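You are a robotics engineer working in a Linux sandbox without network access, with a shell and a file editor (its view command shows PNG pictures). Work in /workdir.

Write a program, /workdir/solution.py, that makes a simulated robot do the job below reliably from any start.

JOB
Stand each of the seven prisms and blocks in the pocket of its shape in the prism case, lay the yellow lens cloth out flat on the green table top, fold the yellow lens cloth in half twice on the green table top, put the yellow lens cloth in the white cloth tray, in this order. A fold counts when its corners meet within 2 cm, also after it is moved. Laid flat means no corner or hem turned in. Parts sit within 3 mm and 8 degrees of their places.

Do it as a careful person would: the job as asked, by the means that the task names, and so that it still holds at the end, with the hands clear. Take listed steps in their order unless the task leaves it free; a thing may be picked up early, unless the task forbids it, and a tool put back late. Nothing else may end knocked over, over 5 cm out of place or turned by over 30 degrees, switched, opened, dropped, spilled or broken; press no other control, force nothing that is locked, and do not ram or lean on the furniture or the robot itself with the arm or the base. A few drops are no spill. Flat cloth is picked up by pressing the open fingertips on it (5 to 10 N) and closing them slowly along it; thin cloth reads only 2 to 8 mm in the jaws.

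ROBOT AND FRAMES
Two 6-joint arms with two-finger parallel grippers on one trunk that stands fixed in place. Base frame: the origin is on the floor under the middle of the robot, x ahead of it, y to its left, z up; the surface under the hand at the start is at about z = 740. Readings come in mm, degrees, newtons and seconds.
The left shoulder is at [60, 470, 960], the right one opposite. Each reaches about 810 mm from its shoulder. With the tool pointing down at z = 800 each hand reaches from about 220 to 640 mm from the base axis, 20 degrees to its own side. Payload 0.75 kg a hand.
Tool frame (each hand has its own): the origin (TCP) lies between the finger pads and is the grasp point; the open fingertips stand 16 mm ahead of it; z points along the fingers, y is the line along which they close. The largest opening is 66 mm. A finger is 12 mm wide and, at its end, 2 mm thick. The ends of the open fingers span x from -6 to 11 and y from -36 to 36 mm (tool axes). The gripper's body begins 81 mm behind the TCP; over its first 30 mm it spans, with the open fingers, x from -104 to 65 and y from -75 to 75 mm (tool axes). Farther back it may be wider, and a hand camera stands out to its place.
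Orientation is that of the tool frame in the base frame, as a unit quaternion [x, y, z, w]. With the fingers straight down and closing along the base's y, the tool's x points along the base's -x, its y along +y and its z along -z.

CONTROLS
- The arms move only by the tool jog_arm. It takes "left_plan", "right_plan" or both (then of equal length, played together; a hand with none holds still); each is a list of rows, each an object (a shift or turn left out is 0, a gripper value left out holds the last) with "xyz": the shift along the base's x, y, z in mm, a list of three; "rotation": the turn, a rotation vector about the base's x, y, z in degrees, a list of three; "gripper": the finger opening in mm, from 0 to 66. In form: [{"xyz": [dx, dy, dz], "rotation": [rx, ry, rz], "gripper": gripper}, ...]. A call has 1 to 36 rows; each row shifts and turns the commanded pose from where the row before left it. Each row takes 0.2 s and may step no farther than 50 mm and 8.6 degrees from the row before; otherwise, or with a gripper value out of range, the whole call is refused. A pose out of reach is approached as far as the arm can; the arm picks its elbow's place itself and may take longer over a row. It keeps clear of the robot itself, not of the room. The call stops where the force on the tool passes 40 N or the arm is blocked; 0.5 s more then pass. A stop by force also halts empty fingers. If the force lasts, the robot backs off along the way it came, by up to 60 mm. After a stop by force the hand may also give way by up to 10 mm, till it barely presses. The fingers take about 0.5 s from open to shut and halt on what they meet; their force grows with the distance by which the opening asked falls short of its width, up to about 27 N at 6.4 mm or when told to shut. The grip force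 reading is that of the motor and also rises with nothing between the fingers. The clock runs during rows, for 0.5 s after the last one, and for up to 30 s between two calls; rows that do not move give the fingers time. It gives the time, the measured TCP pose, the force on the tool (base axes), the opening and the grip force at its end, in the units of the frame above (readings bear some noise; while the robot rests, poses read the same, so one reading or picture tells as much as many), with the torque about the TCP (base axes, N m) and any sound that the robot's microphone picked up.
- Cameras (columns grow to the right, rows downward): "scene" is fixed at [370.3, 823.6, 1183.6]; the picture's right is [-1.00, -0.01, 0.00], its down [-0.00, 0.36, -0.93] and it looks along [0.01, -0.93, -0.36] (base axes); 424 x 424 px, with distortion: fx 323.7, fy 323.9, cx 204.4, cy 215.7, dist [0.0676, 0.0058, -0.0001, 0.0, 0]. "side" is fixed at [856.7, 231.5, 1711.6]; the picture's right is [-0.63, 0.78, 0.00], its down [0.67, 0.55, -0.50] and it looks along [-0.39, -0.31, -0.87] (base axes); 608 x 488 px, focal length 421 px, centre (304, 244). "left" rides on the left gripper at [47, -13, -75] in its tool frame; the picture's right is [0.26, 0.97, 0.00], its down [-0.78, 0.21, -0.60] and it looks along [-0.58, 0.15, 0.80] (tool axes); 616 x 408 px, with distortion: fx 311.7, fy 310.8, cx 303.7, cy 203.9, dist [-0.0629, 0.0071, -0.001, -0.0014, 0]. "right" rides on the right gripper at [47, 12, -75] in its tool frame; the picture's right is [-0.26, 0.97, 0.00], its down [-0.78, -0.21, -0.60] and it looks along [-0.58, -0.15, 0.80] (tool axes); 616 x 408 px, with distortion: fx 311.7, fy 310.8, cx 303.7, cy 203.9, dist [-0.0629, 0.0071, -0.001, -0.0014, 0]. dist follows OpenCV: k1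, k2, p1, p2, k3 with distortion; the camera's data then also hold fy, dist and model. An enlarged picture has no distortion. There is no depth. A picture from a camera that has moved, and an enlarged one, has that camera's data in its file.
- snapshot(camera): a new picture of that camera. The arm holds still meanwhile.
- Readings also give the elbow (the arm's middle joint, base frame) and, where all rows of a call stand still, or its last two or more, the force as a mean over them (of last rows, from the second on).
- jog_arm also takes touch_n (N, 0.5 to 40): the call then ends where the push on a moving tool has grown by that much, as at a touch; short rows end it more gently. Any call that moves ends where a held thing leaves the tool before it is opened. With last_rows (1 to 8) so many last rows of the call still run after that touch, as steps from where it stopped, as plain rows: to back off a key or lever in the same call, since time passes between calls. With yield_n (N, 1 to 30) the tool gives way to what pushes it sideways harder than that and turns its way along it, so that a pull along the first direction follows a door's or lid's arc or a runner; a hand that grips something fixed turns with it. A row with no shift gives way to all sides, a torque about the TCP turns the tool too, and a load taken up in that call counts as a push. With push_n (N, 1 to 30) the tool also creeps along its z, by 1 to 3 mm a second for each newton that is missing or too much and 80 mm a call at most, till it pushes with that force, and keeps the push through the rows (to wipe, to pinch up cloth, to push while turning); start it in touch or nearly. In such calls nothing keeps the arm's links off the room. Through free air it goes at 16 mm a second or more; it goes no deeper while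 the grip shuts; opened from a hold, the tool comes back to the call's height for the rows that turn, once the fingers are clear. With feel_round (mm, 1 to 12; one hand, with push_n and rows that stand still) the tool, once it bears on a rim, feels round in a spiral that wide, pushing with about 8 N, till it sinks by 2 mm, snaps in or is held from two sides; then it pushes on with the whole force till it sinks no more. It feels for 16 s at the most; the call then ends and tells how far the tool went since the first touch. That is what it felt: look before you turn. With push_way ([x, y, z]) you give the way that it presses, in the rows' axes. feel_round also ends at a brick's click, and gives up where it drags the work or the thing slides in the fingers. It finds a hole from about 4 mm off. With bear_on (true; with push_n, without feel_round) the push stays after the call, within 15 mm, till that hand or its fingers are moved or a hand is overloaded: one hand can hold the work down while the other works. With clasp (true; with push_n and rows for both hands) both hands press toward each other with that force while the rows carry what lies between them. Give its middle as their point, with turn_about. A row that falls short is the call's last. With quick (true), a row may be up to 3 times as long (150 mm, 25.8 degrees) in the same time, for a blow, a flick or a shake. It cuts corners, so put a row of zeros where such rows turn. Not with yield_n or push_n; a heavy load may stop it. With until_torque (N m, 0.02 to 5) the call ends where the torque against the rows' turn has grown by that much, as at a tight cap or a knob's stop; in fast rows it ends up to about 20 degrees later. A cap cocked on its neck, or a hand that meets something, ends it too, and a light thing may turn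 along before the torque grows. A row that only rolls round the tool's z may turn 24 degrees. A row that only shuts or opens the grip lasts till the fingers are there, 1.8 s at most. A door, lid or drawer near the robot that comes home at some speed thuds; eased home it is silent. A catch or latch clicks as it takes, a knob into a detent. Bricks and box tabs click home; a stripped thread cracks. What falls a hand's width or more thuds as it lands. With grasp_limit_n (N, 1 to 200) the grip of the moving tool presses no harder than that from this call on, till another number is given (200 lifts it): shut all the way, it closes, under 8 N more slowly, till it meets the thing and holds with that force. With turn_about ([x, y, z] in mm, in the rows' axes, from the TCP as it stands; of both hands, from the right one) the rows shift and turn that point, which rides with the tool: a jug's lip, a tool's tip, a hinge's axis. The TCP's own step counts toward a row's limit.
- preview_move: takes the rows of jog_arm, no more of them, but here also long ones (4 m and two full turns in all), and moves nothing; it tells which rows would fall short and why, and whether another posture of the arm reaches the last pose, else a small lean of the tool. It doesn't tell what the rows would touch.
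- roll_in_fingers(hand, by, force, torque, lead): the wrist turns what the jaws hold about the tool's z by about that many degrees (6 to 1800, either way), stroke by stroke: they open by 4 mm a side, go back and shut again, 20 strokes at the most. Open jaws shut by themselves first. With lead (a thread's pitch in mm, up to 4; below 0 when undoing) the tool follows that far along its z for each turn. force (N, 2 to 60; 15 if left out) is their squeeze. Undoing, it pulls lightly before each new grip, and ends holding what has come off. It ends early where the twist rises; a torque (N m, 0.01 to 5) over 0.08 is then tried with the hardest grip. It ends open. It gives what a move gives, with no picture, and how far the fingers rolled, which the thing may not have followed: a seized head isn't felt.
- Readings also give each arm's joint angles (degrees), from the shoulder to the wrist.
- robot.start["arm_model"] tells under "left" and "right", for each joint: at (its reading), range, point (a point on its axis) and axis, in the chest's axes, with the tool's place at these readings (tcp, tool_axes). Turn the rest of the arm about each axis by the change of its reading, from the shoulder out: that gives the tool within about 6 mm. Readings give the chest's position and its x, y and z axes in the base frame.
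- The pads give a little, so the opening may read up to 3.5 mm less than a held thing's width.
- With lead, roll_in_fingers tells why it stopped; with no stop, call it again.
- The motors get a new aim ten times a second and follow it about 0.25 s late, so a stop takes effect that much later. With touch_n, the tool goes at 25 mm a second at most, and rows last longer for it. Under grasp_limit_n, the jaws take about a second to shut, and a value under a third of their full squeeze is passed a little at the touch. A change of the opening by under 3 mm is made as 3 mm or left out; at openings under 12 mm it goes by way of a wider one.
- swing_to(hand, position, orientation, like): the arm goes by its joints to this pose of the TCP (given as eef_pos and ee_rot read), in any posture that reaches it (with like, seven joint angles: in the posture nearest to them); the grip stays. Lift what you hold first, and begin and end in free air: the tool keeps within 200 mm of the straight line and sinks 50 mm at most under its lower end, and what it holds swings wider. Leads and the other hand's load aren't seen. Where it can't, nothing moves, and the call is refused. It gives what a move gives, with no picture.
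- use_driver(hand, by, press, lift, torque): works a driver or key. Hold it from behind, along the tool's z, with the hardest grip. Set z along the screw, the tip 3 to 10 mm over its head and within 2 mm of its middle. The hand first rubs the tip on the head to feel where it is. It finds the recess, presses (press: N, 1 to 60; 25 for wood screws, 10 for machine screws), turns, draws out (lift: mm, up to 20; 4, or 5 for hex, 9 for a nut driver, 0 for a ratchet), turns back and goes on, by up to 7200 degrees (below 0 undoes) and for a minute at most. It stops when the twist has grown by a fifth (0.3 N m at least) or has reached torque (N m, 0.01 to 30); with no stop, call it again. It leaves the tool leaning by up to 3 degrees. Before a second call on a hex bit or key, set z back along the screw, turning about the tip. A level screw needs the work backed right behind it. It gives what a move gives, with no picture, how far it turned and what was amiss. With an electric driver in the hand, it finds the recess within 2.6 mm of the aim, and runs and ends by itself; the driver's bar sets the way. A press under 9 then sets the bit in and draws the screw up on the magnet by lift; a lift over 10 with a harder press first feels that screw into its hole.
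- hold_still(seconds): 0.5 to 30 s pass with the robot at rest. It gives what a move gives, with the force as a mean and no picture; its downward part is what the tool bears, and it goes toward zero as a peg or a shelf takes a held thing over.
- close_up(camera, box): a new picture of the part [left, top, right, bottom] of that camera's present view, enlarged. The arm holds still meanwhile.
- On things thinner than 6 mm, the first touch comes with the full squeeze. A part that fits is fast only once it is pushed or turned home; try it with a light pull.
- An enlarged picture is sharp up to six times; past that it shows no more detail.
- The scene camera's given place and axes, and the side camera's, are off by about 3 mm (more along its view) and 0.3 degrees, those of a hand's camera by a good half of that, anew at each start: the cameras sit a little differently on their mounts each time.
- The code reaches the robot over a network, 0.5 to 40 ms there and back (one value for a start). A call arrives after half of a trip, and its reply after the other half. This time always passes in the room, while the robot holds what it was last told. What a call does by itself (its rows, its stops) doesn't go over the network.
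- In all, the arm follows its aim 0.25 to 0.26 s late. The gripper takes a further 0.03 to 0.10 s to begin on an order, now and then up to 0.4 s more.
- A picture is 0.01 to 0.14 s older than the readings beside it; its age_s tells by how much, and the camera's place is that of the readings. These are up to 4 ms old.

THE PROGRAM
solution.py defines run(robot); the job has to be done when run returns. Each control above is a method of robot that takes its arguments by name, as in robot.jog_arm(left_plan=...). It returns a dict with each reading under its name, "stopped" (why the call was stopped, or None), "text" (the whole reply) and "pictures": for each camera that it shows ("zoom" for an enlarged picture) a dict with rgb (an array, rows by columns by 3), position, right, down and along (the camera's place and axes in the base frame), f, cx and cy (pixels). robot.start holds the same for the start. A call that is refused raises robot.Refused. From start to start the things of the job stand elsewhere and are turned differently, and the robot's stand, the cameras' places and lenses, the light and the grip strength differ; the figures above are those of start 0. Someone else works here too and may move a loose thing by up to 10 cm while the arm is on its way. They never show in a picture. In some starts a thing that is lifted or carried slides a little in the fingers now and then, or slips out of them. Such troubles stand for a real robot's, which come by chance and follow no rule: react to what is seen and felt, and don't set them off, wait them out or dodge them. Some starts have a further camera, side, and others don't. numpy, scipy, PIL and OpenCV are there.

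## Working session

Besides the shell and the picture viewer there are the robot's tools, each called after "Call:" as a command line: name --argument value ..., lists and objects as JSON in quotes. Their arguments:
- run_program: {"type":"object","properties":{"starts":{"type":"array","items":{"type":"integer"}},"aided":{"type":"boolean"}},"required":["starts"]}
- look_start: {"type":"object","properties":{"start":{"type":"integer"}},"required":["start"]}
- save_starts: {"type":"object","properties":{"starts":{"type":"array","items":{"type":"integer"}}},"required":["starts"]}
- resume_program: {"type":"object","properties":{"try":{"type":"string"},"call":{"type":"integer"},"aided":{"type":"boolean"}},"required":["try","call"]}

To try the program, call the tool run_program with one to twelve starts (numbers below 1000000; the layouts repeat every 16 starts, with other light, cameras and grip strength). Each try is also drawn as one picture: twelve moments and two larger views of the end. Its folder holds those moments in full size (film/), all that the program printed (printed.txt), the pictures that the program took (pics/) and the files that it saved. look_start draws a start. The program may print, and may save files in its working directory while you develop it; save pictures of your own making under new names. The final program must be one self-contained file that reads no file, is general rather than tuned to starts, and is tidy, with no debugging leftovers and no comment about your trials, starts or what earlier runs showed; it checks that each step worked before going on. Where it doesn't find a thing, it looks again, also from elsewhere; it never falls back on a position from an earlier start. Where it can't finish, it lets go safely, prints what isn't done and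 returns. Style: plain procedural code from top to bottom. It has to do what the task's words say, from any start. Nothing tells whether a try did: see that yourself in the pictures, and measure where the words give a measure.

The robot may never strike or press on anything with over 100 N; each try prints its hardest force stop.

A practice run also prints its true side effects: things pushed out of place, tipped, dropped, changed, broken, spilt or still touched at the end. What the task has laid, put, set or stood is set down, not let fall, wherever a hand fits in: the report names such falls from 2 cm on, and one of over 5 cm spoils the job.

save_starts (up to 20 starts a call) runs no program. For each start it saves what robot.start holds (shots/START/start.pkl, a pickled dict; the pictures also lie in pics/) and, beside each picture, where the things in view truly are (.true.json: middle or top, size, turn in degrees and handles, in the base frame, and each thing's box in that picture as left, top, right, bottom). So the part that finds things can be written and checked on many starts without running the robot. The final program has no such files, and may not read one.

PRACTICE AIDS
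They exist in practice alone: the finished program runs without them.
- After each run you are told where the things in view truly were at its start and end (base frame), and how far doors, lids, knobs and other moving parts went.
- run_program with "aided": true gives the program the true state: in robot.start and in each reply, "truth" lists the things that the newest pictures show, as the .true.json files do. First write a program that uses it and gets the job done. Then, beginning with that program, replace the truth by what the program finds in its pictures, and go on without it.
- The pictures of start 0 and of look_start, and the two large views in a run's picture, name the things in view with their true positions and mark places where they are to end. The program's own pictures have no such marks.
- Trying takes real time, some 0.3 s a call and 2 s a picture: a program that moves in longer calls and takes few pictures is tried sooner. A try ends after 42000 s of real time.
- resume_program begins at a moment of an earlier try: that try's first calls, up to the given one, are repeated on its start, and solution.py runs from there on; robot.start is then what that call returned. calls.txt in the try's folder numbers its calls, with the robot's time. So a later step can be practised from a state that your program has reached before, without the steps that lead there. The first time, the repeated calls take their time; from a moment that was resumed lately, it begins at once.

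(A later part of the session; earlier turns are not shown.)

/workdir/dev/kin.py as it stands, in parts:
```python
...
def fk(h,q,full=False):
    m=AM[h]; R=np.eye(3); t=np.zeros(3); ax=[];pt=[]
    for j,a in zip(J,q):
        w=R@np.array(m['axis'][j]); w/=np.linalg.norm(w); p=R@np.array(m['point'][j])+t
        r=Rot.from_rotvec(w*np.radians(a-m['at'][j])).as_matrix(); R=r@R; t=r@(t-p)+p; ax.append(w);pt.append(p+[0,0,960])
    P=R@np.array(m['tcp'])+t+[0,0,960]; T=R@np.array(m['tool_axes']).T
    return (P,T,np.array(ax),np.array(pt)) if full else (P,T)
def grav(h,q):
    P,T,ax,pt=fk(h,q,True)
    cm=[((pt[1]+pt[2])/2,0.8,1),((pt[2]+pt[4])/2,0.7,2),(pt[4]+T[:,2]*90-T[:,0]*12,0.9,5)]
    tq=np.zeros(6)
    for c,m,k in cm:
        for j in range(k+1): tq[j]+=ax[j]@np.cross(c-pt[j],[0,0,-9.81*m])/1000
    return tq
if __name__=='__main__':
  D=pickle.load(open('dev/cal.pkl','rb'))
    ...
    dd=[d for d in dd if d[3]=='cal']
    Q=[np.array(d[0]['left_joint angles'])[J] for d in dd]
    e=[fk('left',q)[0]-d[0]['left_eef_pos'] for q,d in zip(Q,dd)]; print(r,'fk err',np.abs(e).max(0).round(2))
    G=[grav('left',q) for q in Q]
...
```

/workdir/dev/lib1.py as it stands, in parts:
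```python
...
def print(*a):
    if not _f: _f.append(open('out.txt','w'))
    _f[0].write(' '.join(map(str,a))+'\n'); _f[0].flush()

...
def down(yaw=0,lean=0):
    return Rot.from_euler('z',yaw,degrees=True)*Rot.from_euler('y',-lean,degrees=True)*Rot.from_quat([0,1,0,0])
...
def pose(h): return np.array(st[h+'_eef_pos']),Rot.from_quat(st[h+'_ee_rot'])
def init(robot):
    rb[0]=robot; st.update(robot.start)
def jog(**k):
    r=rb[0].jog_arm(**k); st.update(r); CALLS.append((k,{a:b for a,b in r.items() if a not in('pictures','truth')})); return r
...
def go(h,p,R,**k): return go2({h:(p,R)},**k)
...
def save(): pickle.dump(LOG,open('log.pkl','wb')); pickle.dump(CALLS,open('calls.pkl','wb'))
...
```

View /workdir/v/a.png

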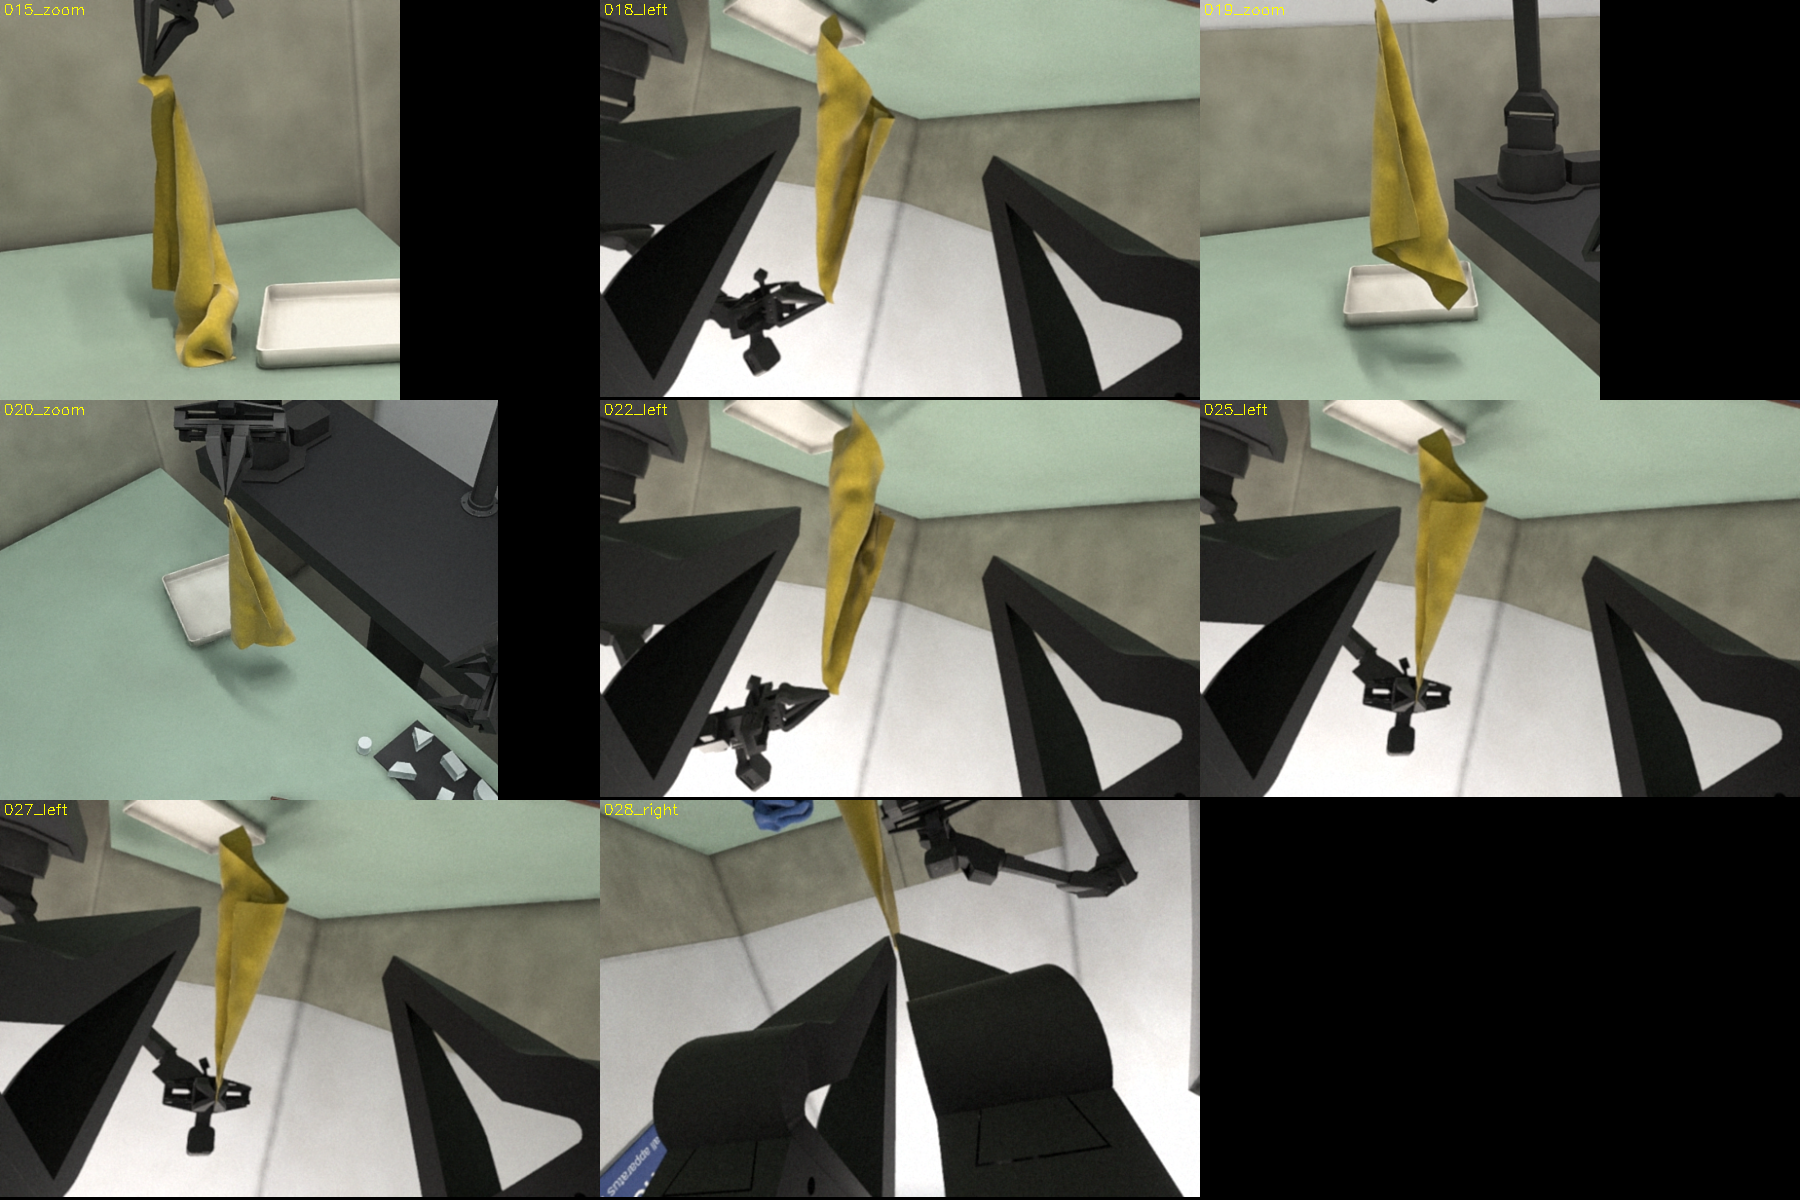

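```bash
cd /workdir; which gcc cc g++ clang; cat > dev/e3.py <<'EOF'
def run(robot):
    init(robot)
    rng=np.random.default_rng(1)
    def mv(d,rv=(0,0,0),n=1):
        jog(left_plan=[dict(xyz=(np.array(d)/n).tolist(),rotation=(np.array(rv)/n).tolist())]*n)
    for p,yaw,lean in (([330,400,830],-15,0),([560,330,830],-15,0),([600,150,830],-30,25)):
        go('left',p,down(yaw,lean))
        for ax in np.eye(3):
            for s in (1,-1):
                for i in range(8): mv(ax*s*2.5)
        robot.hold_still(seconds=3); mv([0,0,0])
        for i in range(20): mv(rng.normal(0,10,3),rng.normal(0,2,3),n=int(rng.integers(2,5)))
    save()
EOF
cat dev/lib1.py dev/e3.py > solution.py
```

```text
which: no gcc in (/usr/local/sbin:/usr/local/bin:/usr/sbin:/usr/bin:/sbin:/bin)
which: no cc in (/usr/local/sbin:/usr/local/bin:/usr/sbin:/usr/bin:/sbin:/bin)
which: no g++ in (/usr/local/sbin:/usr/local/bin:/usr/sbin:/usr/bin:/sbin:/bin)
which: no clang in (/usr/local/sbin:/usr/local/bin:/usr/sbin:/usr/bin:/sbin:/bin)
```

Call:
run_program --starts '[1,2]'

```text
start 1: the program ran to its end; ended at 193 s after 213 calls; force stops 0; side effects: none; picture: runs/006_start1/film.png
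truly, at the start (base frame, mm): prism case middle [589.0, 359.0, 749.0], turned -54.0 degrees; triangular prism middle [312.0, 317.0, 761.0], turned -65.0 degrees; half round block middle [307.0, 475.0, 761.0], turned -98.0 degrees; right angle prism middle [387.0, 527.0, 761.0], turned 12.0 degrees; oblong block middle [303.0, 395.0, 761.0], turned -10.0 degrees; round rod lens middle [398.0, 250.0, 755.0], turned 97.0 degrees; splitter cube middle [365.0, 428.0, 761.0], turned -70.0 degrees; trapezoid prism middle [383.0, 337.0, 761.0], turned 130.0 degrees; yellow lens cloth middle [562.0, -253.0, 755.0], its own corners [[566.0, -176.0, 741.0], [595.0, -231.0, 742.0], [619.0, -382.0, 741.0], [512.0, -257.0, 745.0]], 23% lying open; green table top top [635.0, 350.0, 740.0], turned -90.0 degrees; white cloth tray inside top [383.0, -244.0, 743.0], turned -106.0 degrees; white cloth tray middle [383.0, -244.0, 752.0], turned -106.0 degrees; black pad middle [335.0, 400.0, 743.0], turned -90.0 degrees
truly, at the end (base frame, mm): prism case middle [589.0, 359.0, 749.0], turned -54.0 degrees; triangular prism middle [312.0, 317.0, 761.0], turned -65.0 degrees; half round block middle [307.0, 475.0, 761.0], turned -98.0 degrees; right angle prism middle [387.0, 527.0, 761.0], turned 12.0 degrees; oblong block middle [303.0, 395.0, 761.0], turned -10.0 degrees; round rod lens middle [398.0, 250.0, 755.0], turned 97.0 degrees; splitter cube middle [365.0, 428.0, 761.0], turned -70.0 degrees; trapezoid prism middle [383.0, 337.0, 761.0], turned 130.0 degrees; yellow lens cloth middle [562.0, -253.0, 755.0], its own corners [[566.0, -176.0, 741.0], [595.0, -231.0, 742.0], [619.0, -382.0, 741.0], [512.0, -257.0, 745.0]], 23% lying open; green table top top [635.0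, 350.0, 740.0], turned -90.0 degrees; white cloth tray inside top [383.0, -244.0, 743.0], turned -106.0 degrees; white cloth tray middle [383.0, -244.0, 752.0], turned -106.0 degrees; black pad middle [335.0, 400.0, 743.0], turned -90.0 degrees

start 2: the program ran to its end; ended at 193 s after 213 calls; force stops 0; side effects: none; picture: runs/006_start2/film.png
truly, at the start (base frame, mm): prism case middle [595.0, 148.0, 749.0], turned 59.0 degrees; triangular prism middle [310.0, 96.0, 761.0], turned 166.0 degrees; half round block middle [312.0, 303.0, 761.0], turned 87.0 degrees; right angle prism middle [392.0, 304.0, 761.0], turned 145.0 degrees; oblong block middle [308.0, 196.0, 761.0], turned -10.0 degrees; round rod lens middle [400.0, 104.0, 761.0], turned -106.0 degrees; splitter cube middle [359.0, 234.0, 761.0], turned 96.0 degrees; trapezoid prism middle [388.0, 161.0, 761.0], turned 113.0 degrees; yellow lens cloth middle [555.0, -416.0, 763.0], its own corners [[519.0, -325.0, 741.0], [560.0, -422.0, 740.0], [642.0, -512.0, 741.0], [488.0, -449.0, 762.0]], 21% lying open; green table top top [635.0, 150.0, 740.0], turned -90.0 degrees; white cloth tray inside top [369.0, -392.0, 743.0], turned -79.0 degrees; white cloth tray middle [369.0, -392.0, 752.0], turned -79.0 degrees; black pad middle [340.0, 201.0, 743.0], turned -90.0 degrees
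truly, at the end (base frame, mm): prism case middle [577.0, 140.0, 749.0], turned 52.0 degrees; triangular prism middle [310.0, 96.0, 761.0], turned 166.0 degrees; half round block middle [312.0, 303.0, 761.0], turned 87.0 degrees; right angle prism middle [392.0, 304.0, 761.0], turned 145.0 degrees; oblong block middle [308.0, 196.0, 761.0], turned -10.0 degrees; round rod lens middle [400.0, 104.0, 761.0], turned -106.0 degrees; splitter cube middle [359.0, 234.0, 761.0], turned 96.0 degrees; trapezoid prism middle [388.0, 161.0, 761.0], turned 113.0 degrees; yellow lens cloth middle [555.0, -416.0, 763.0], its own corners [[519.0, -325.0, 741.0], [560.0, -422.0, 740.0], [642.0, -512.0, 741.0], [488.0, -449.0, 762.0]], 21% lying open; green table top top [635.0, 150.0, 740.0], turned -90.0 degrees; white cloth tray inside top [369.0, -392.0, 743.0], turned -79.0 degrees; black pad middle [340.0, 201.0, 743.0], turned -90.0 degrees; white cloth tray middle [369.0, -392.0, 752.0], turned -79.0 degrees
```

```bash
cd /workdir; cat > dev/fric.py <<'EOF'
import sys; sys.path.insert(0,'dev')
from kin import *
import builtins
def ik(h,p,T,q):
    q=np.array(q,float)
    for i in range(20):
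        P,R,ax,pt=fk(h,q,True); e=np.r_[p-P,Rot.from_matrix(T@R.T).as_rotvec()*200]
        Jm=np.r_[np.cross(ax,P-pt).T,ax.T*200]
        q+=np.degrees(np.linalg.solve(Jm.T@Jm+np.eye(6),Jm.T@e))
    return q,Jm
def plot(series,fn,W=1800,H=130):
    im=np.full((H*len(series),W,3),255,np.uint8)
    for k,(name,ys) in enumerate(series):
        lo=min(np.min(y) for y in ys);hi=max(np.max(y) for y in ys)+1e-9
        for y,c in zip(ys,[(0,0,255),(255,0,0),(0,150,0)]):
            pts=np.c_[np.linspace(60,W-5,len(y)),k*H+H-5-(np.array(y)-lo)/(hi-lo)*(H-10)].astype(np.int32); cv2.polylines(im,[pts],False,c,1,cv2.LINE_AA)
            for p in pts: cv2.circle(im,tuple(p),1,c,-1)
        for tx,yy in((f'{hi:.2f}',14),(name,H//2),(f'{lo:.2f}',H-4)): cv2.putText(im,tx,(2,k*H+yy),0,.45,(0,0,0),1)
        im[k*H]=200
    cv2.imwrite(fn,im)
def load(run,s,h='left'):
    C=pickle.load(open(f'runs/{run}/calls.pkl','rb')); s0=pickle.load(open(f'shots/{s}/start.pkl','rb'))
    p=np.array(s0[h+'_eef_pos']);R=Rot.from_quat(s0[h+'_ee_rot']); QC=[];QM=[];TQ=[];G=[];PM=[]
    for k,r in C:
        for row in k.get(h+'_plan',[]): p=p+row.get('xyz',[0,0,0]); R=Rot.from_rotvec(row.get('rotation',[0,0,0]),degrees=True)*R
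        q=np.array(r[h+'_joint angles'])[J]; qm,Jm=ik(h,np.array(r[h+'_eef_pos']),Rot.from_quat(r[h+'_ee_rot']).as_matrix(),q); qc,_=ik(h,p,R.as_matrix(),q)
        QC.append(qc);QM.append(qm);TQ.append(Jm.T@np.r_[np.array(r[h+'_force'])/1000,np.array(r[h+'_moment'])/200]);G.append(grav(h,qm));PM.append(r[h+'_eef_pos'])
    return map(np.array,(QC,QM,TQ,G,PM))
if __name__=='__main__':
    QC,QM,TQ,G,PM=load('006_start2',2); print('lowest z',PM[:,2].min(),PM[PM[:,2].argmin()])
    QC,QM,TQ,G,PM=load('006_start1',1)
    S=[]
    for j in range(6):
        S.append((f'e{j}',[(QC-QM)[:,j]])); S.append((f'dq{j}',[np.clip(np.diff(QM[:,j],prepend=QM[0,j]),-1,1),np.clip(np.diff(QC[:,j],prepend=QC[0,j]),-1,1)]))
        print(j,np.linalg.lstsq(np.c_[TQ[:,j],G[:,j],np.ones(len(G))],(QC-QM)[:,j],rcond=None)[:2])
    plot(S,'v/a.png',H=100)
EOF
python3 dev/fric.py
```

```text
lowest z 774.6 [644.4 109.6 774.6]
0 (array([-0.30390049,  0.        ,  0.28670021]), array([], dtype=float64))
1 (array([ 0.0109938 , -0.20339764,  1.18242757]), array([184.43299831]))
2 (array([-0.13921002, -0.6719879 ,  1.40144082]), array([26.33971027]))
3 (array([-0.46696999,  0.64804782, -0.69937238]), array([17.18561979]))
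4 (array([ 0.1071947 ,  1.38867835, -0.37290394]), array([45.13351406]))
5 (array([  0.75753568, -30.33010473,   0.80872306]), array([25.80026134]))
```

View /workdir/v/a.png

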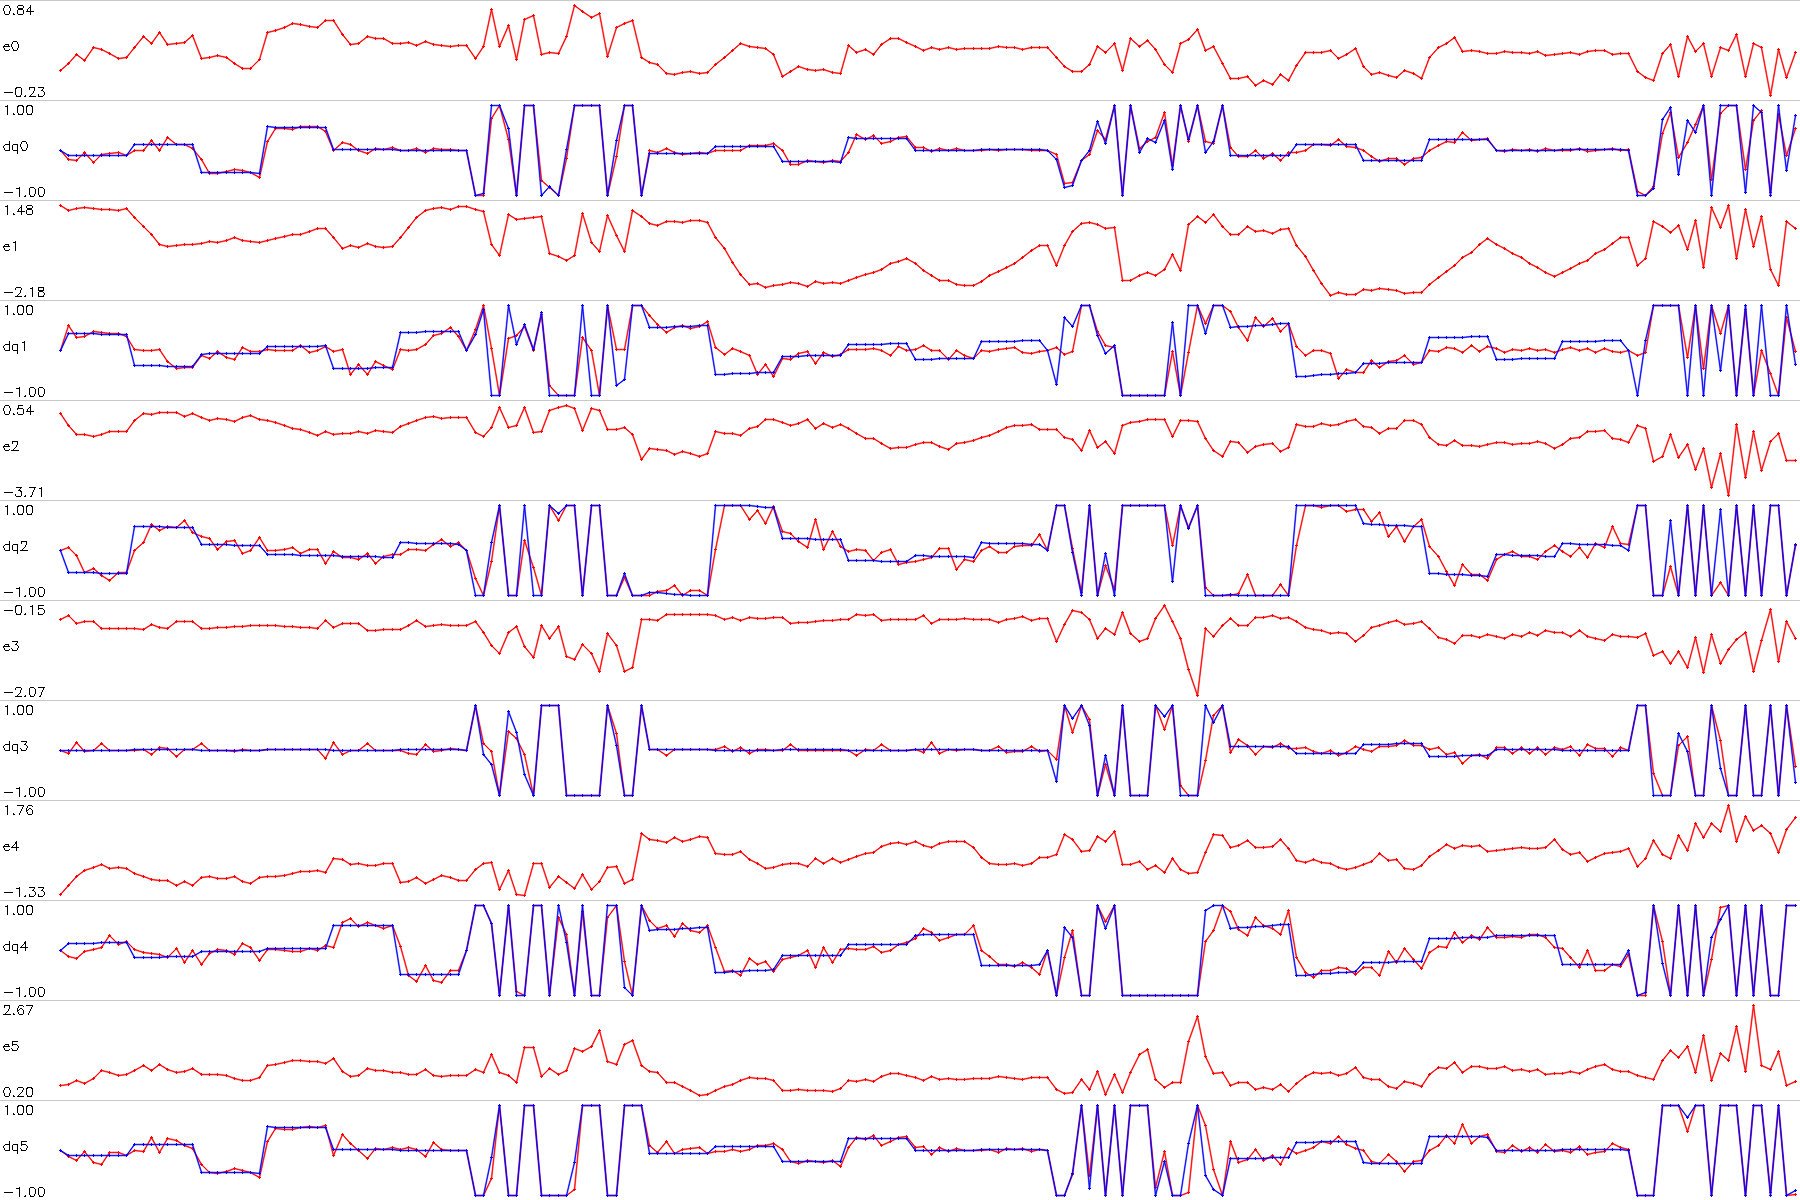

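```bash
cd /workdir; cat > dev/fric2.py <<'EOF'
import sys; sys.path.insert(0,'dev')
from fric import *
from builtins import print
C=pickle.load(open('runs/006_start1/calls.pkl','rb'))
QC,QM,TQ,G,PM=load('006_start1',1)
Q=np.array([np.array(r['left_joint angles'])[J] for k,r in C])
for i in list(range(71,92))+list(range(103,122)):
    print(i,np.round(C[i][0]['left_plan'][0]['xyz'],1),PM[i],Q[i],(QC[i]-Q[i]).round(1),TQ[i].round(1))
EOF
python3 dev/fric2.py
```

```text
71 [2.5 0.  0. ] [564.3 328.3 826.6] [15.9 42.6 69.9 -0.6 67.7  0.5] [ 0.1  0.6 -1.4 -0.4  0.4  0.7] [ 0.5  1.1  4.2  0.   2.8 -0.1]
72 [2.5 0.  0. ] [566.4 328.1 825.9] [15.9 43.  69.1 -0.6 68.   0.5] [ 0.1  0.7 -1.6 -0.4  0.6  0.7] [ 0.4  1.4  4.3  0.1  2.8 -0.1]
73 [2.5 0.  0. ] [568.5 327.6 826.8] [15.8 43.4 68.2 -0.6 68.5  0.5] [ 0.1  0.8 -1.7 -0.4  0.5  0.6] [ 0.1  1.6  4.4 -0.   2.8 -0. ]
74 [2.5 0.  0. ] [570.7 327.6 826. ] [15.8 44.  67.3 -0.6 68.9  0.5] [ 0.   0.7 -1.7 -0.4  0.6  0.5] [ 0.3  1.6  4.6  0.   2.9 -0. ]
75 [2.5 0.  0. ] [573.6 327.7 826.4] [15.7 44.4 66.3 -0.5 69.3  0.5] [ 0.   0.9 -1.7 -0.5  0.6  0.4] [-0.   1.8  4.7 -0.1  3.  -0. ]
76 [2.5 0.  0. ] [575.9 327.8 826.4] [15.6 45.  65.3 -0.5 69.8  0.4] [ 0.1  0.8 -1.7 -0.5  0.6  0.4] [ 0.3  1.4  4.5  0.   3.  -0. ]
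77 [2.5 0.  0. ] [578.2 327.7 825.9] [15.5 45.5 64.4 -0.5 70.2  0.4] [ 0.1  0.8 -1.9 -0.5  0.7  0.4] [0.7 1.9 4.6 0.2 2.9 0. ]
78 [2.5 0.  0. ] [581.1 327.7 825.8] [15.5 46.1 63.2 -0.5 70.8  0.4] [ 0.   0.8 -1.7 -0.5  0.6  0.3] [0.6 2.3 5.1 0.2 3.2 0. ]
79 [-2.5 -0.  -0. ] [580.8 327.9 825.3] [15.4 46.1 63.3 -0.5 70.8  0.4] [ 0.2  0.2 -0.8 -0.5  0.1  0.4] [ 0.2 -2.1 -2.6 -0.  -1.2  0. ]
80 [-2.5 -0.  -0. ] [576.8 328.9 820.6] [15.4 46.1 64.3 -0.5 70.4  0.4] [ 0.3 -0.3 -0.7 -0.5  0.   0.4] [-0.  -1.5 -3.1 -0.1 -1.8 -0. ]
81 [-2.5 -0.  -0. ] [573.1 330.1 815.4] [15.4 46.1 65.4 -0.5 69.8  0.4] [ 0.3 -0.8 -0.8 -0.5  0.1  0.5] [-0.2 -1.6 -3.8 -0.2 -2.4 -0. ]
82 [-2.5 -0.  -0. ] [569.5 331.  810.6] [15.4 46.1 66.4 -0.5 69.4  0.4] [ 0.4 -1.4 -0.8 -0.5  0.1  0.6] [ 0.1 -1.  -4.4 -0.1 -3.1 -0. ]
83 [-2.5 -0.  -0. ] [566.7 331.  808.5] [15.5 45.9 67.2 -0.6 69.   0.4] [ 0.4 -1.7 -0.7 -0.4  0.   0.7] [ 0.  -1.2 -4.9 -0.1 -3.4 -0.1]
84 [-2.5 -0.  -0. ] [564.3 330.8 809.3] [15.6 45.4 68.1 -0.6 68.6  0.5] [ 0.4 -1.7 -0.6 -0.4 -0.   0.7] [-0.1 -1.  -4.4 -0.1 -3.1 -0.1]
85 [-2.5 -0.  -0. ] [562.6 330.4 809.5] [15.7 45.  68.7 -0.6 68.4  0.6] [ 0.3 -1.8 -0.2 -0.4 -0.3  0.6] [ 0.1 -0.6 -4.7 -0.1 -3.5 -0. ]
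86 [-2.5 -0.  -0. ] [560.2 329.8 810.3] [15.9 44.5 69.6 -0.6 68.   0.7] [ 0.2 -1.8 -0.2 -0.4 -0.3  0.6] [-0.5 -0.7 -4.4 -0.3 -3.1 -0.1]
87 [0.  2.5 0. ] [559.2 330.1 810.1] [15.9 44.3 70.  -0.6 67.8  0.7] [-0.1 -1.7 -0.3 -0.4 -0.3  0.4] [ 0.3 -0.6 -4.2 -0.  -3.  -0. ]
88 [0.  2.5 0. ] [559.  332.8 810.3] [15.6 44.1 70.4 -0.6 67.6  0.5] [-0.  -1.7 -0.5 -0.4 -0.2  0.3] [-0.1 -0.3 -4.3 -0.1 -3.2 -0. ]
89 [0.  2.5 0. ] [559.3 335.7 810. ] [15.3 44.1 70.5 -0.6 67.5  0.2] [ 0.  -1.8 -0.3 -0.4 -0.2  0.3] [ 0.  -0.8 -4.4 -0.1 -3.1 -0. ]
90 [0.  2.5 0. ] [559.7 337.8 810.1] [15.  43.9 70.7 -0.5 67.5  0. ] [ 0.1 -1.7 -0.3 -0.5 -0.3  0.3] [-0.1 -0.1 -4.1 -0.1 -3.1  0. ]
91 [0.  2.5 0. ] [558.6 340.5 809.6] [14.7 43.7 71.3 -0.5 67.1 -0.3] [ 0.1 -1.7 -0.6 -0.5 -0.   0.3] [ 0.4 -0.1 -4.1  0.  -3.1 -0. ]
103 [0.  0.  2.5] [559.2 330.8 815.3] [15.8 43.4 70.5 -0.5 67.6  0.6] [ 0.3 -0.9 -1.2 -0.5  0.4  0.7] [-0.3  3.1  2.9 -0.2  0.9 -0.1]
104 [0.  0.  2.5] [558.5 330.8 815.4] [15.8 43.4 70.5 -0.5 67.9  0.6] [ 0.3 -1.1 -1.4 -0.5  0.4  0.7] [-0.5  2.7  2.1 -0.3  0.3 -0.1]
105 [0.  0.  2.5] [558.1 330.8 816.3] [15.8 43.4 70.4 -0.5 68.2  0.6] [ 0.3 -1.3 -1.4 -0.5  0.5  0.7] [-0.2  2.8  2.3 -0.1  0.5 -0. ]
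106 [0.  0.  2.5] [557.2 331.1 816.2] [15.8 43.4 70.4 -0.5 68.5  0.6] [ 0.3 -1.5 -1.5 -0.5  0.5  0.7] [-0.2  3.2  2.  -0.2  0.1 -0. ]
107 [0.  0.  2.5] [556.6 331.4 817.9] [15.8 43.3 70.3 -0.5 68.9  0.6] [ 0.3 -1.6 -1.6 -0.5  0.5  0.7] [-0.2  3.   1.8 -0.1 -0.  -0. ]
108 [0.  0.  2.5] [557.8 330.9 820.2] [15.8 43.3 69.8 -0.5 69.2  0.6] [ 0.3 -1.8 -1.2 -0.5  0.5  0.7] [-0.4  3.   1.4 -0.2 -0.3 -0. ]
109 [0.  0.  2.5] [558.1 330.9 822.4] [15.8 43.1 69.6 -0.5 69.6  0.6] [ 0.3 -1.8 -1.2 -0.5  0.4  0.7] [-0.4  3.   2.  -0.2  0.1 -0.1]
110 [0.  0.  2.5] [558.  330.9 825.3] [15.8 43.  69.4 -0.5 70.1  0.6] [ 0.3 -1.9 -1.1 -0.5  0.3  0.7] [ 0.3  3.   1.7  0.1 -0.1 -0. ]
111 [-0.  -0.  -2.5] [558.  330.9 825.3] [15.8 43.  69.4 -0.5 70.1  0.6] [ 0.3 -1.7 -1.  -0.5 -0.1  0.7] [ 0.2  2.8  1.5 -0.   0.  -0. ]
112 [-0.  -0.  -2.5] [558.2 330.9 825.3] [15.8 43.  69.4 -0.5 70.   0.6] [ 0.3 -1.5 -0.8 -0.5 -0.3  0.7] [-0.1  1.3  0.2 -0.1 -0.2 -0. ]
113 [-0.  -0.  -2.5] [559.5 330.5 825.4] [15.8 43.  69.4 -0.5 69.6  0.6] [ 0.3 -1.3 -0.7 -0.5 -0.2  0.7] [-0.1  1.1 -0.  -0.1 -0.3  0. ]
114 [-0.  -0.  -2.5] [560.8 330.2 825.3] [15.8 43.  69.4 -0.5 69.3  0.6] [ 0.3 -1.1 -0.5 -0.5 -0.3  0.7] [-0.1  0.3 -2.  -0.2 -1.6 -0.1]
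115 [-0.  -0.  -2.5] [561.5 330.1 824.3] [15.8 42.9 69.6 -0.5 68.8  0.6] [ 0.3 -0.8 -0.6 -0.5 -0.1  0.7] [ 0.2 -1.2 -3.7 -0.  -2.3 -0. ]
116 [-0.  -0.  -2.5] [562.  329.9 824.3] [15.8 42.9 69.6 -0.5 68.6  0.6] [ 0.3 -0.6 -0.5 -0.5 -0.3  0.7] [-0.2 -1.2 -2.7 -0.2 -1.5 -0.1]
117 [-0.  -0.  -2.5] [562.9 329.6 824.4] [15.8 42.9 69.6 -0.5 68.4  0.6] [ 0.3 -0.4 -0.3 -0.5 -0.4  0.7] [-0.4 -0.9 -1.5 -0.2 -0.6 -0. ]
118 [-0.  -0.  -2.5] [563.  329.7 823. ] [15.8 42.9 69.9 -0.5 67.9  0.6] [ 0.3 -0.2 -0.5 -0.5 -0.2  0.7] [ 0.4 -1.8 -2.7  0.  -1.3 -0.1]
119 [0. 0. 0.] [563.  329.7 823. ] [15.8 42.9 69.9 -0.5 67.8  0.6] [ 0.3 -0.2 -0.5 -0.5 -0.1  0.7] [ 0.1 -1.5 -3.  -0.  -1.6 -0. ]
120 [-1.2  1.8 -1.4] [557.1 332.9 811.5] [15.7 42.9 72.4 -0.8 65.7 -0.6] [ 0.2 -1.  -0.7 -0.9  0.2  0.3] [ 0.  -0.5 -2.3  0.1 -1.5  0.1]
121 [-2.4  0.  -2.8] [549.8 332.6 806.2] [14.9 42.8 73.7  2.  65.6 -2.8] [ 0.2 -0.1 -1.  -0.5  0.8  0.3] [-0.1 -0.8 -1.6 -0.  -1.1  0. ]
```

```bash
cd /workdir; mkdir -p src
cat > dev/fric3.py <<'EOF'
import numpy as np,pickle
from scipy.spatial.transform import Rotation as Rot
from scipy.optimize import least_squares
J=[0,1,3,4,5,6]
def rot(a,d):
    c,s=np.cos(np.radians(d)),np.sin(np.radians(d)); i,j=(a+1)%3,(a+2)%3
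    R=np.eye(3);R[i,i]=R[j,j]=c;R[j,i]=s;R[i,j]=-s; return R
M=np.array([[0,0,1],[0,1,0],[-1,0,0.]])
def fk(h,q,x=(305.94,11.31,300,199.7,60,470,960,0,0)):
    s=-1 if h=='left' else 1; sh=np.array([x[4],-s*x[5],x[6]])
    A=rot(2,s*q[0]); el=sh+A@rot(1,q[1]+x[1])@[0,0,x[0]]; B=A@rot(1,q[1]+q[2]-90+x[7]); w=el+B[:,0]*x[2]
    T=B@rot(0,s*q[3])@rot(1,q[4]+x[8])@rot(0,s*q[5])@M
    return w+T[:,2]*x[3],T,el
if __name__=='__main__':
    D=[]
    for r in ['003_start6','003_start0','003_start14','005_start1']:
        for e in pickle.load(open(f'runs/{r}/log.pkl','rb')):
            for h in('left','right'):
                if h=='right' and r[2]=='3': continue
                s=e['st']; D.append((h,np.array(s[h+'_joint angles'])[J],s[h+'_eef_pos'],Rot.from_quat(s[h+'_ee_rot']).as_matrix(),s[h+'_elbow'],s['chest position']))
    def res(x):
        o=[]
        for h,q,p,T,el,c in D:
            P,R,E=fk(h,q,x); o.append(np.r_[P-p,Rot.from_matrix(R@T.T).as_rotvec(degrees=True)*5,E-el])
        return np.ravel(o)
    s=least_squares(res,[305.94,11.31,300,199.7,60,470,960,0,0]); print(s.x.round(2),s.fun.reshape(-1,9).std(0).round(2),np.std([d[5] for d in D],0))
EOF
python3 dev/fric3.py
```

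```text
[ 3.0588e+02  1.1220e+01  2.9990e+02  1.9979e+02  6.0030e+01  4.6997e+02
  9.5991e+02 -2.0000e-02 -1.0000e-02] [0.21 0.26 0.29 0.31 0.35 0.34 0.28 0.32 0.31] [0.15191031 0.07412053 0.04424848]
```

```bash
cd /workdir; cat > src/10_arm.py <<'EOF'
"""Stand seven prisms in their case, then spread a lens cloth, fold it twice and put it in its tray.

All lengths are in mm and all angles in degrees. A pose is a pair (position, rotation matrix).
"""
import itertools

import cv2
import numpy as np
from scipy import ndimage
from scipy.optimize import least_squares, linear_sum_assignment
from scipy.spatial.transform import Rotation

HANDS = ("left", "right")
TABLE_Z = 740.0
UP = np.array([0.0, 0.0, 1.0])

# What the program knows at the moment: the robot, its last readings, and a record for each arm.
world = {}


# ---------------------------------------------------------------- geometry

def unit(v):
    v = np.asarray(v, float)
    return v / (np.linalg.norm(v, axis=-1, keepdims=True) + 1e-12)


def turn(axis, angle):
    """Rotation matrix about the base axis 0, 1 or 2."""
    c, s = np.cos(np.radians(angle)), np.sin(np.radians(angle))
    i, j = (axis + 1) % 3, (axis + 2) % 3
    R = np.eye(3)
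    R[i, i] = R[j, j] = c
    R[j, i], R[i, j] = s, -s
    return R


def to_matrix(rotvec):
    return cv2.Rodrigues(np.radians(np.asarray(rotvec, float)))[0]


def to_rotvec(R):
    return Rotation.from_matrix(R).as_rotvec(degrees=True)


def heading(v):
    return float(np.degrees(np.arctan2(v[1], v[0])))


def bearing(angle):
    return np.array([np.cos(np.radians(angle)), np.sin(np.radians(angle)), 0.0])


def wrap(angle, period=360.0):
    return (angle + period / 2) % period - period / 2


def lifted(xy, z):
    return np.array([xy[0], xy[1], z], float)


def pointing(yaw, lean=0.0):
    """Fingers down, leaning by `lean` toward the heading `yaw`, and closing across that heading."""
    return turn(2, yaw) @ turn(1, 180.0 - lean)


def compose(a, b):
    return a[0] + a[1] @ b[0], a[1] @ b[1]


def inverse(a):
    return -a[1].T @ a[0], a[1].T


def apply(pose, points):
    return np.asarray(points, float) @ pose[1].T + pose[0]


def blend(a, b, t):
    return a[0] + t * (b[0] - a[0]), to_matrix(t * to_rotvec(b[1] @ a[1].T)) @ a[1]


def gap(a, b):
    """Distance and angle between two poses."""
    return float(np.linalg.norm(a[0] - b[0])), float(np.linalg.norm(to_rotvec(a[1] @ b[1].T)))


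# ---------------------------------------------------------------- the arms' kinematics

UPPER_ARM, ELBOW_SET, FOREARM, HAND_LENGTH = 305.9, 11.22, 299.9, 199.8
JOINTS = [0, 1, 3, 4, 5, 6]
JOINT_LOW = np.array([-175.0, -104.0, 2.0, -175.0, -105.0, -175.0])
JOINT_HIGH = np.array([175.0, 70.0, 178.0, 175.0, 126.0, 175.0])
SENSE = {"left": np.array([-1, 1, 1, -1, 1, -1.0]), "right": np.ones(6)}
TOOL_AXES = turn(1, 90.0)


def chain(hand, q):
    """Tool pose, elbow and wrist of the ideal arm at the joint angles q."""
    q = q * SENSE[hand]
    waist = turn(2, q[0])
    elbow = world[hand]["shoulder"] + waist @ turn(1, q[1] + ELBOW_SET)[:, 2] * UPPER_ARM
    forearm = waist @ turn(1, q[1] + q[2] - 90.0)
    wrist = elbow + forearm[:, 0] * FOREARM
    R = forearm @ turn(0, q[3]) @ turn(1, q[4]) @ turn(0, q[5]) @ TOOL_AXES
    return (wrist + R[:, 2] * HAND_LENGTH, R), elbow, wrist


def ideal_joints(hand, pose, near):
    """Joint angles of the ideal arm for a pose, with the wrist's posture nearest to `near`; None beyond reach."""
    d = pose[0] - pose[1][:, 2] * HAND_LENGTH - world[hand]["shoulder"]
    span, rise = np.linalg.norm(d), np.degrees(np.arctan2(d[2], np.hypot(d[0], d[1])))
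    if not 60.0 < span < UPPER_ARM + FOREARM - 0.5:
        return None
    at_shoulder = np.degrees(np.arccos((UPPER_ARM ** 2 + span ** 2 - FOREARM ** 2) / (2 * UPPER_ARM * span)))
    at_wrist = np.degrees(np.arccos((FOREARM ** 2 + span ** 2 - UPPER_ARM ** 2) / (2 * FOREARM * span)))
    waist, shoulder, pitch = heading(d), 90.0 - rise - at_shoulder - ELBOW_SET, at_wrist - rise
    W = (turn(2, waist) @ turn(1, pitch)).T @ pose[1] @ TOOL_AXES.T
    bend = np.degrees(np.arccos(np.clip(W[0, 0], -1, 1)))
    roll, spin = heading([-W[2, 0], W[1, 0]]), heading([W[0, 2], W[0, 1]])
    options = [np.array([waist, shoulder, pitch + 90.0 - shoulder, *w]) * SENSE[hand]
               for w in ((roll, bend, spin), (wrap(roll + 180.0), -bend, wrap(spin + 180.0)))]
    return min(options, key=lambda q: np.abs(q - near)[3:5].sum())


def gravity_load(hand, q):
    """Rough torque of the arm's weight on each joint, in N m."""
    (_, R), elbow, wrist = chain(hand, q)
    shoulder, waist = world[hand]["shoulder"], q[0] * SENSE[hand][0]
    out, along = bearing(waist), unit(wrist - elbow)
    hand_centre = wrist + 90.0 * R[:, 2] - 15.0 * R[:, 0]
    moment = np.cross(hand_centre - wrist, -UP) * 0.009
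    pitch_axis = to_matrix(along * q[3] * SENSE[hand][3]) @ bearing(waist + 90.0)
    at_elbow = ((hand_centre - elbow) * 0.009 + (wrist - elbow) * 0.0035) @ out
    at_shoulder = at_elbow + (elbow - shoulder) @ out * 0.020
    return np.array([0.0, at_shoulder, at_elbow, moment @ along, moment @ pitch_axis, moment @ R[:, 2]]) * SENSE[hand]
EOF
cat > dev/fric4.py <<'EOF'
exec(open('src/10_arm.py').read())
import pickle,sys
for h,y in (('left',470),('right',-470)): world[h]={'shoulder':np.array([60,y,959.9])}
h='left'
for run,s in (('006_start1',1),('006_start2',2)):
    C=pickle.load(open(f'runs/{run}/calls.pkl','rb')); s0=pickle.load(open(f'shots/{s}/start.pkl','rb'))
    p=np.array(s0[h+'_eef_pos']);R=Rotation.from_quat(s0[h+'_ee_rot']).as_matrix(); CM=[];Q=[]
    for k,r in C[:190]:
        for row in k.get(h+'_plan',[]): p=p+row.get('xyz',[0,0,0]); R=to_matrix(row.get('rotation',[0,0,0]))@R
        CM.append((p,R)); Q.append(np.array(r[h+'_joint angles'])[JOINTS])
    Q=np.array(Q); G=np.array([gravity_load(h,q) for q in Q]); dq=np.diff(Q,axis=0,prepend=Q[:1]); S=np.sign(dq); ok=abs(dq)>.35
    def res(x):
        QC=np.array([ideal_joints(h,(p+x[:3],R@to_matrix(x[3:6])),q) for (p,R),q in zip(CM,Q)])
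        e=QC-Q-(-x[6:12]*G+S*(x[12:18]+x[18:24]*abs(G)))
        return np.r_[(e*ok).ravel(),x[6:12]*.3,x[18:24]*.5]
    o=least_squares(res,np.zeros(24),loss='soft_l1',f_scale=.2); x=o.x
    print('init',x[:6].round(2),'sag',x[6:12].round(3),'a',x[12:18].round(2),'b',x[18:24].round(3)); e=o.fun[:-12].reshape(-1,6); print(' rms',[e[ok[:,j],j].std().round(2) for j in range(6)],'G',abs(G).min(0).round(2),abs(G).max(0).round(2))
EOF
python3 dev/fric4.py
```

```text
init [ 0.66 -0.58  6.07  0.58 -0.77  0.07] sag [0.    0.168 0.123 0.091 1.098 0.056] a [0.19 0.36 0.49 0.26 0.33 0.23] b [-0.     0.099 -0.005  0.037 -0.166 -0.011]
 rms [np.float64(0.11), np.float64(0.12), np.float64(0.21), np.float64(0.17), np.float64(0.16), np.float64(0.27)] G [0.   3.73 2.57 0.   0.04 0.  ] [0.   9.58 4.05 0.09 0.46 0.02]
init [-0.38  0.6  11.2   1.31 -0.76 -0.11] sag [-0.     0.17   0.13   0.95   0.141  0.179] a [0.2  0.45 0.3  0.22 0.23 0.18] b [ 0.     0.084  0.031 -0.056  0.022 -0.013]
 rms [np.float64(0.1), np.float64(0.11), np.float64(0.18), np.float64(0.19), np.float64(0.18), np.float64(0.22)] G [0.   3.67 2.62 0.   0.04 0.  ] [0.   9.56 4.05 0.1  0.46 0.02]
```

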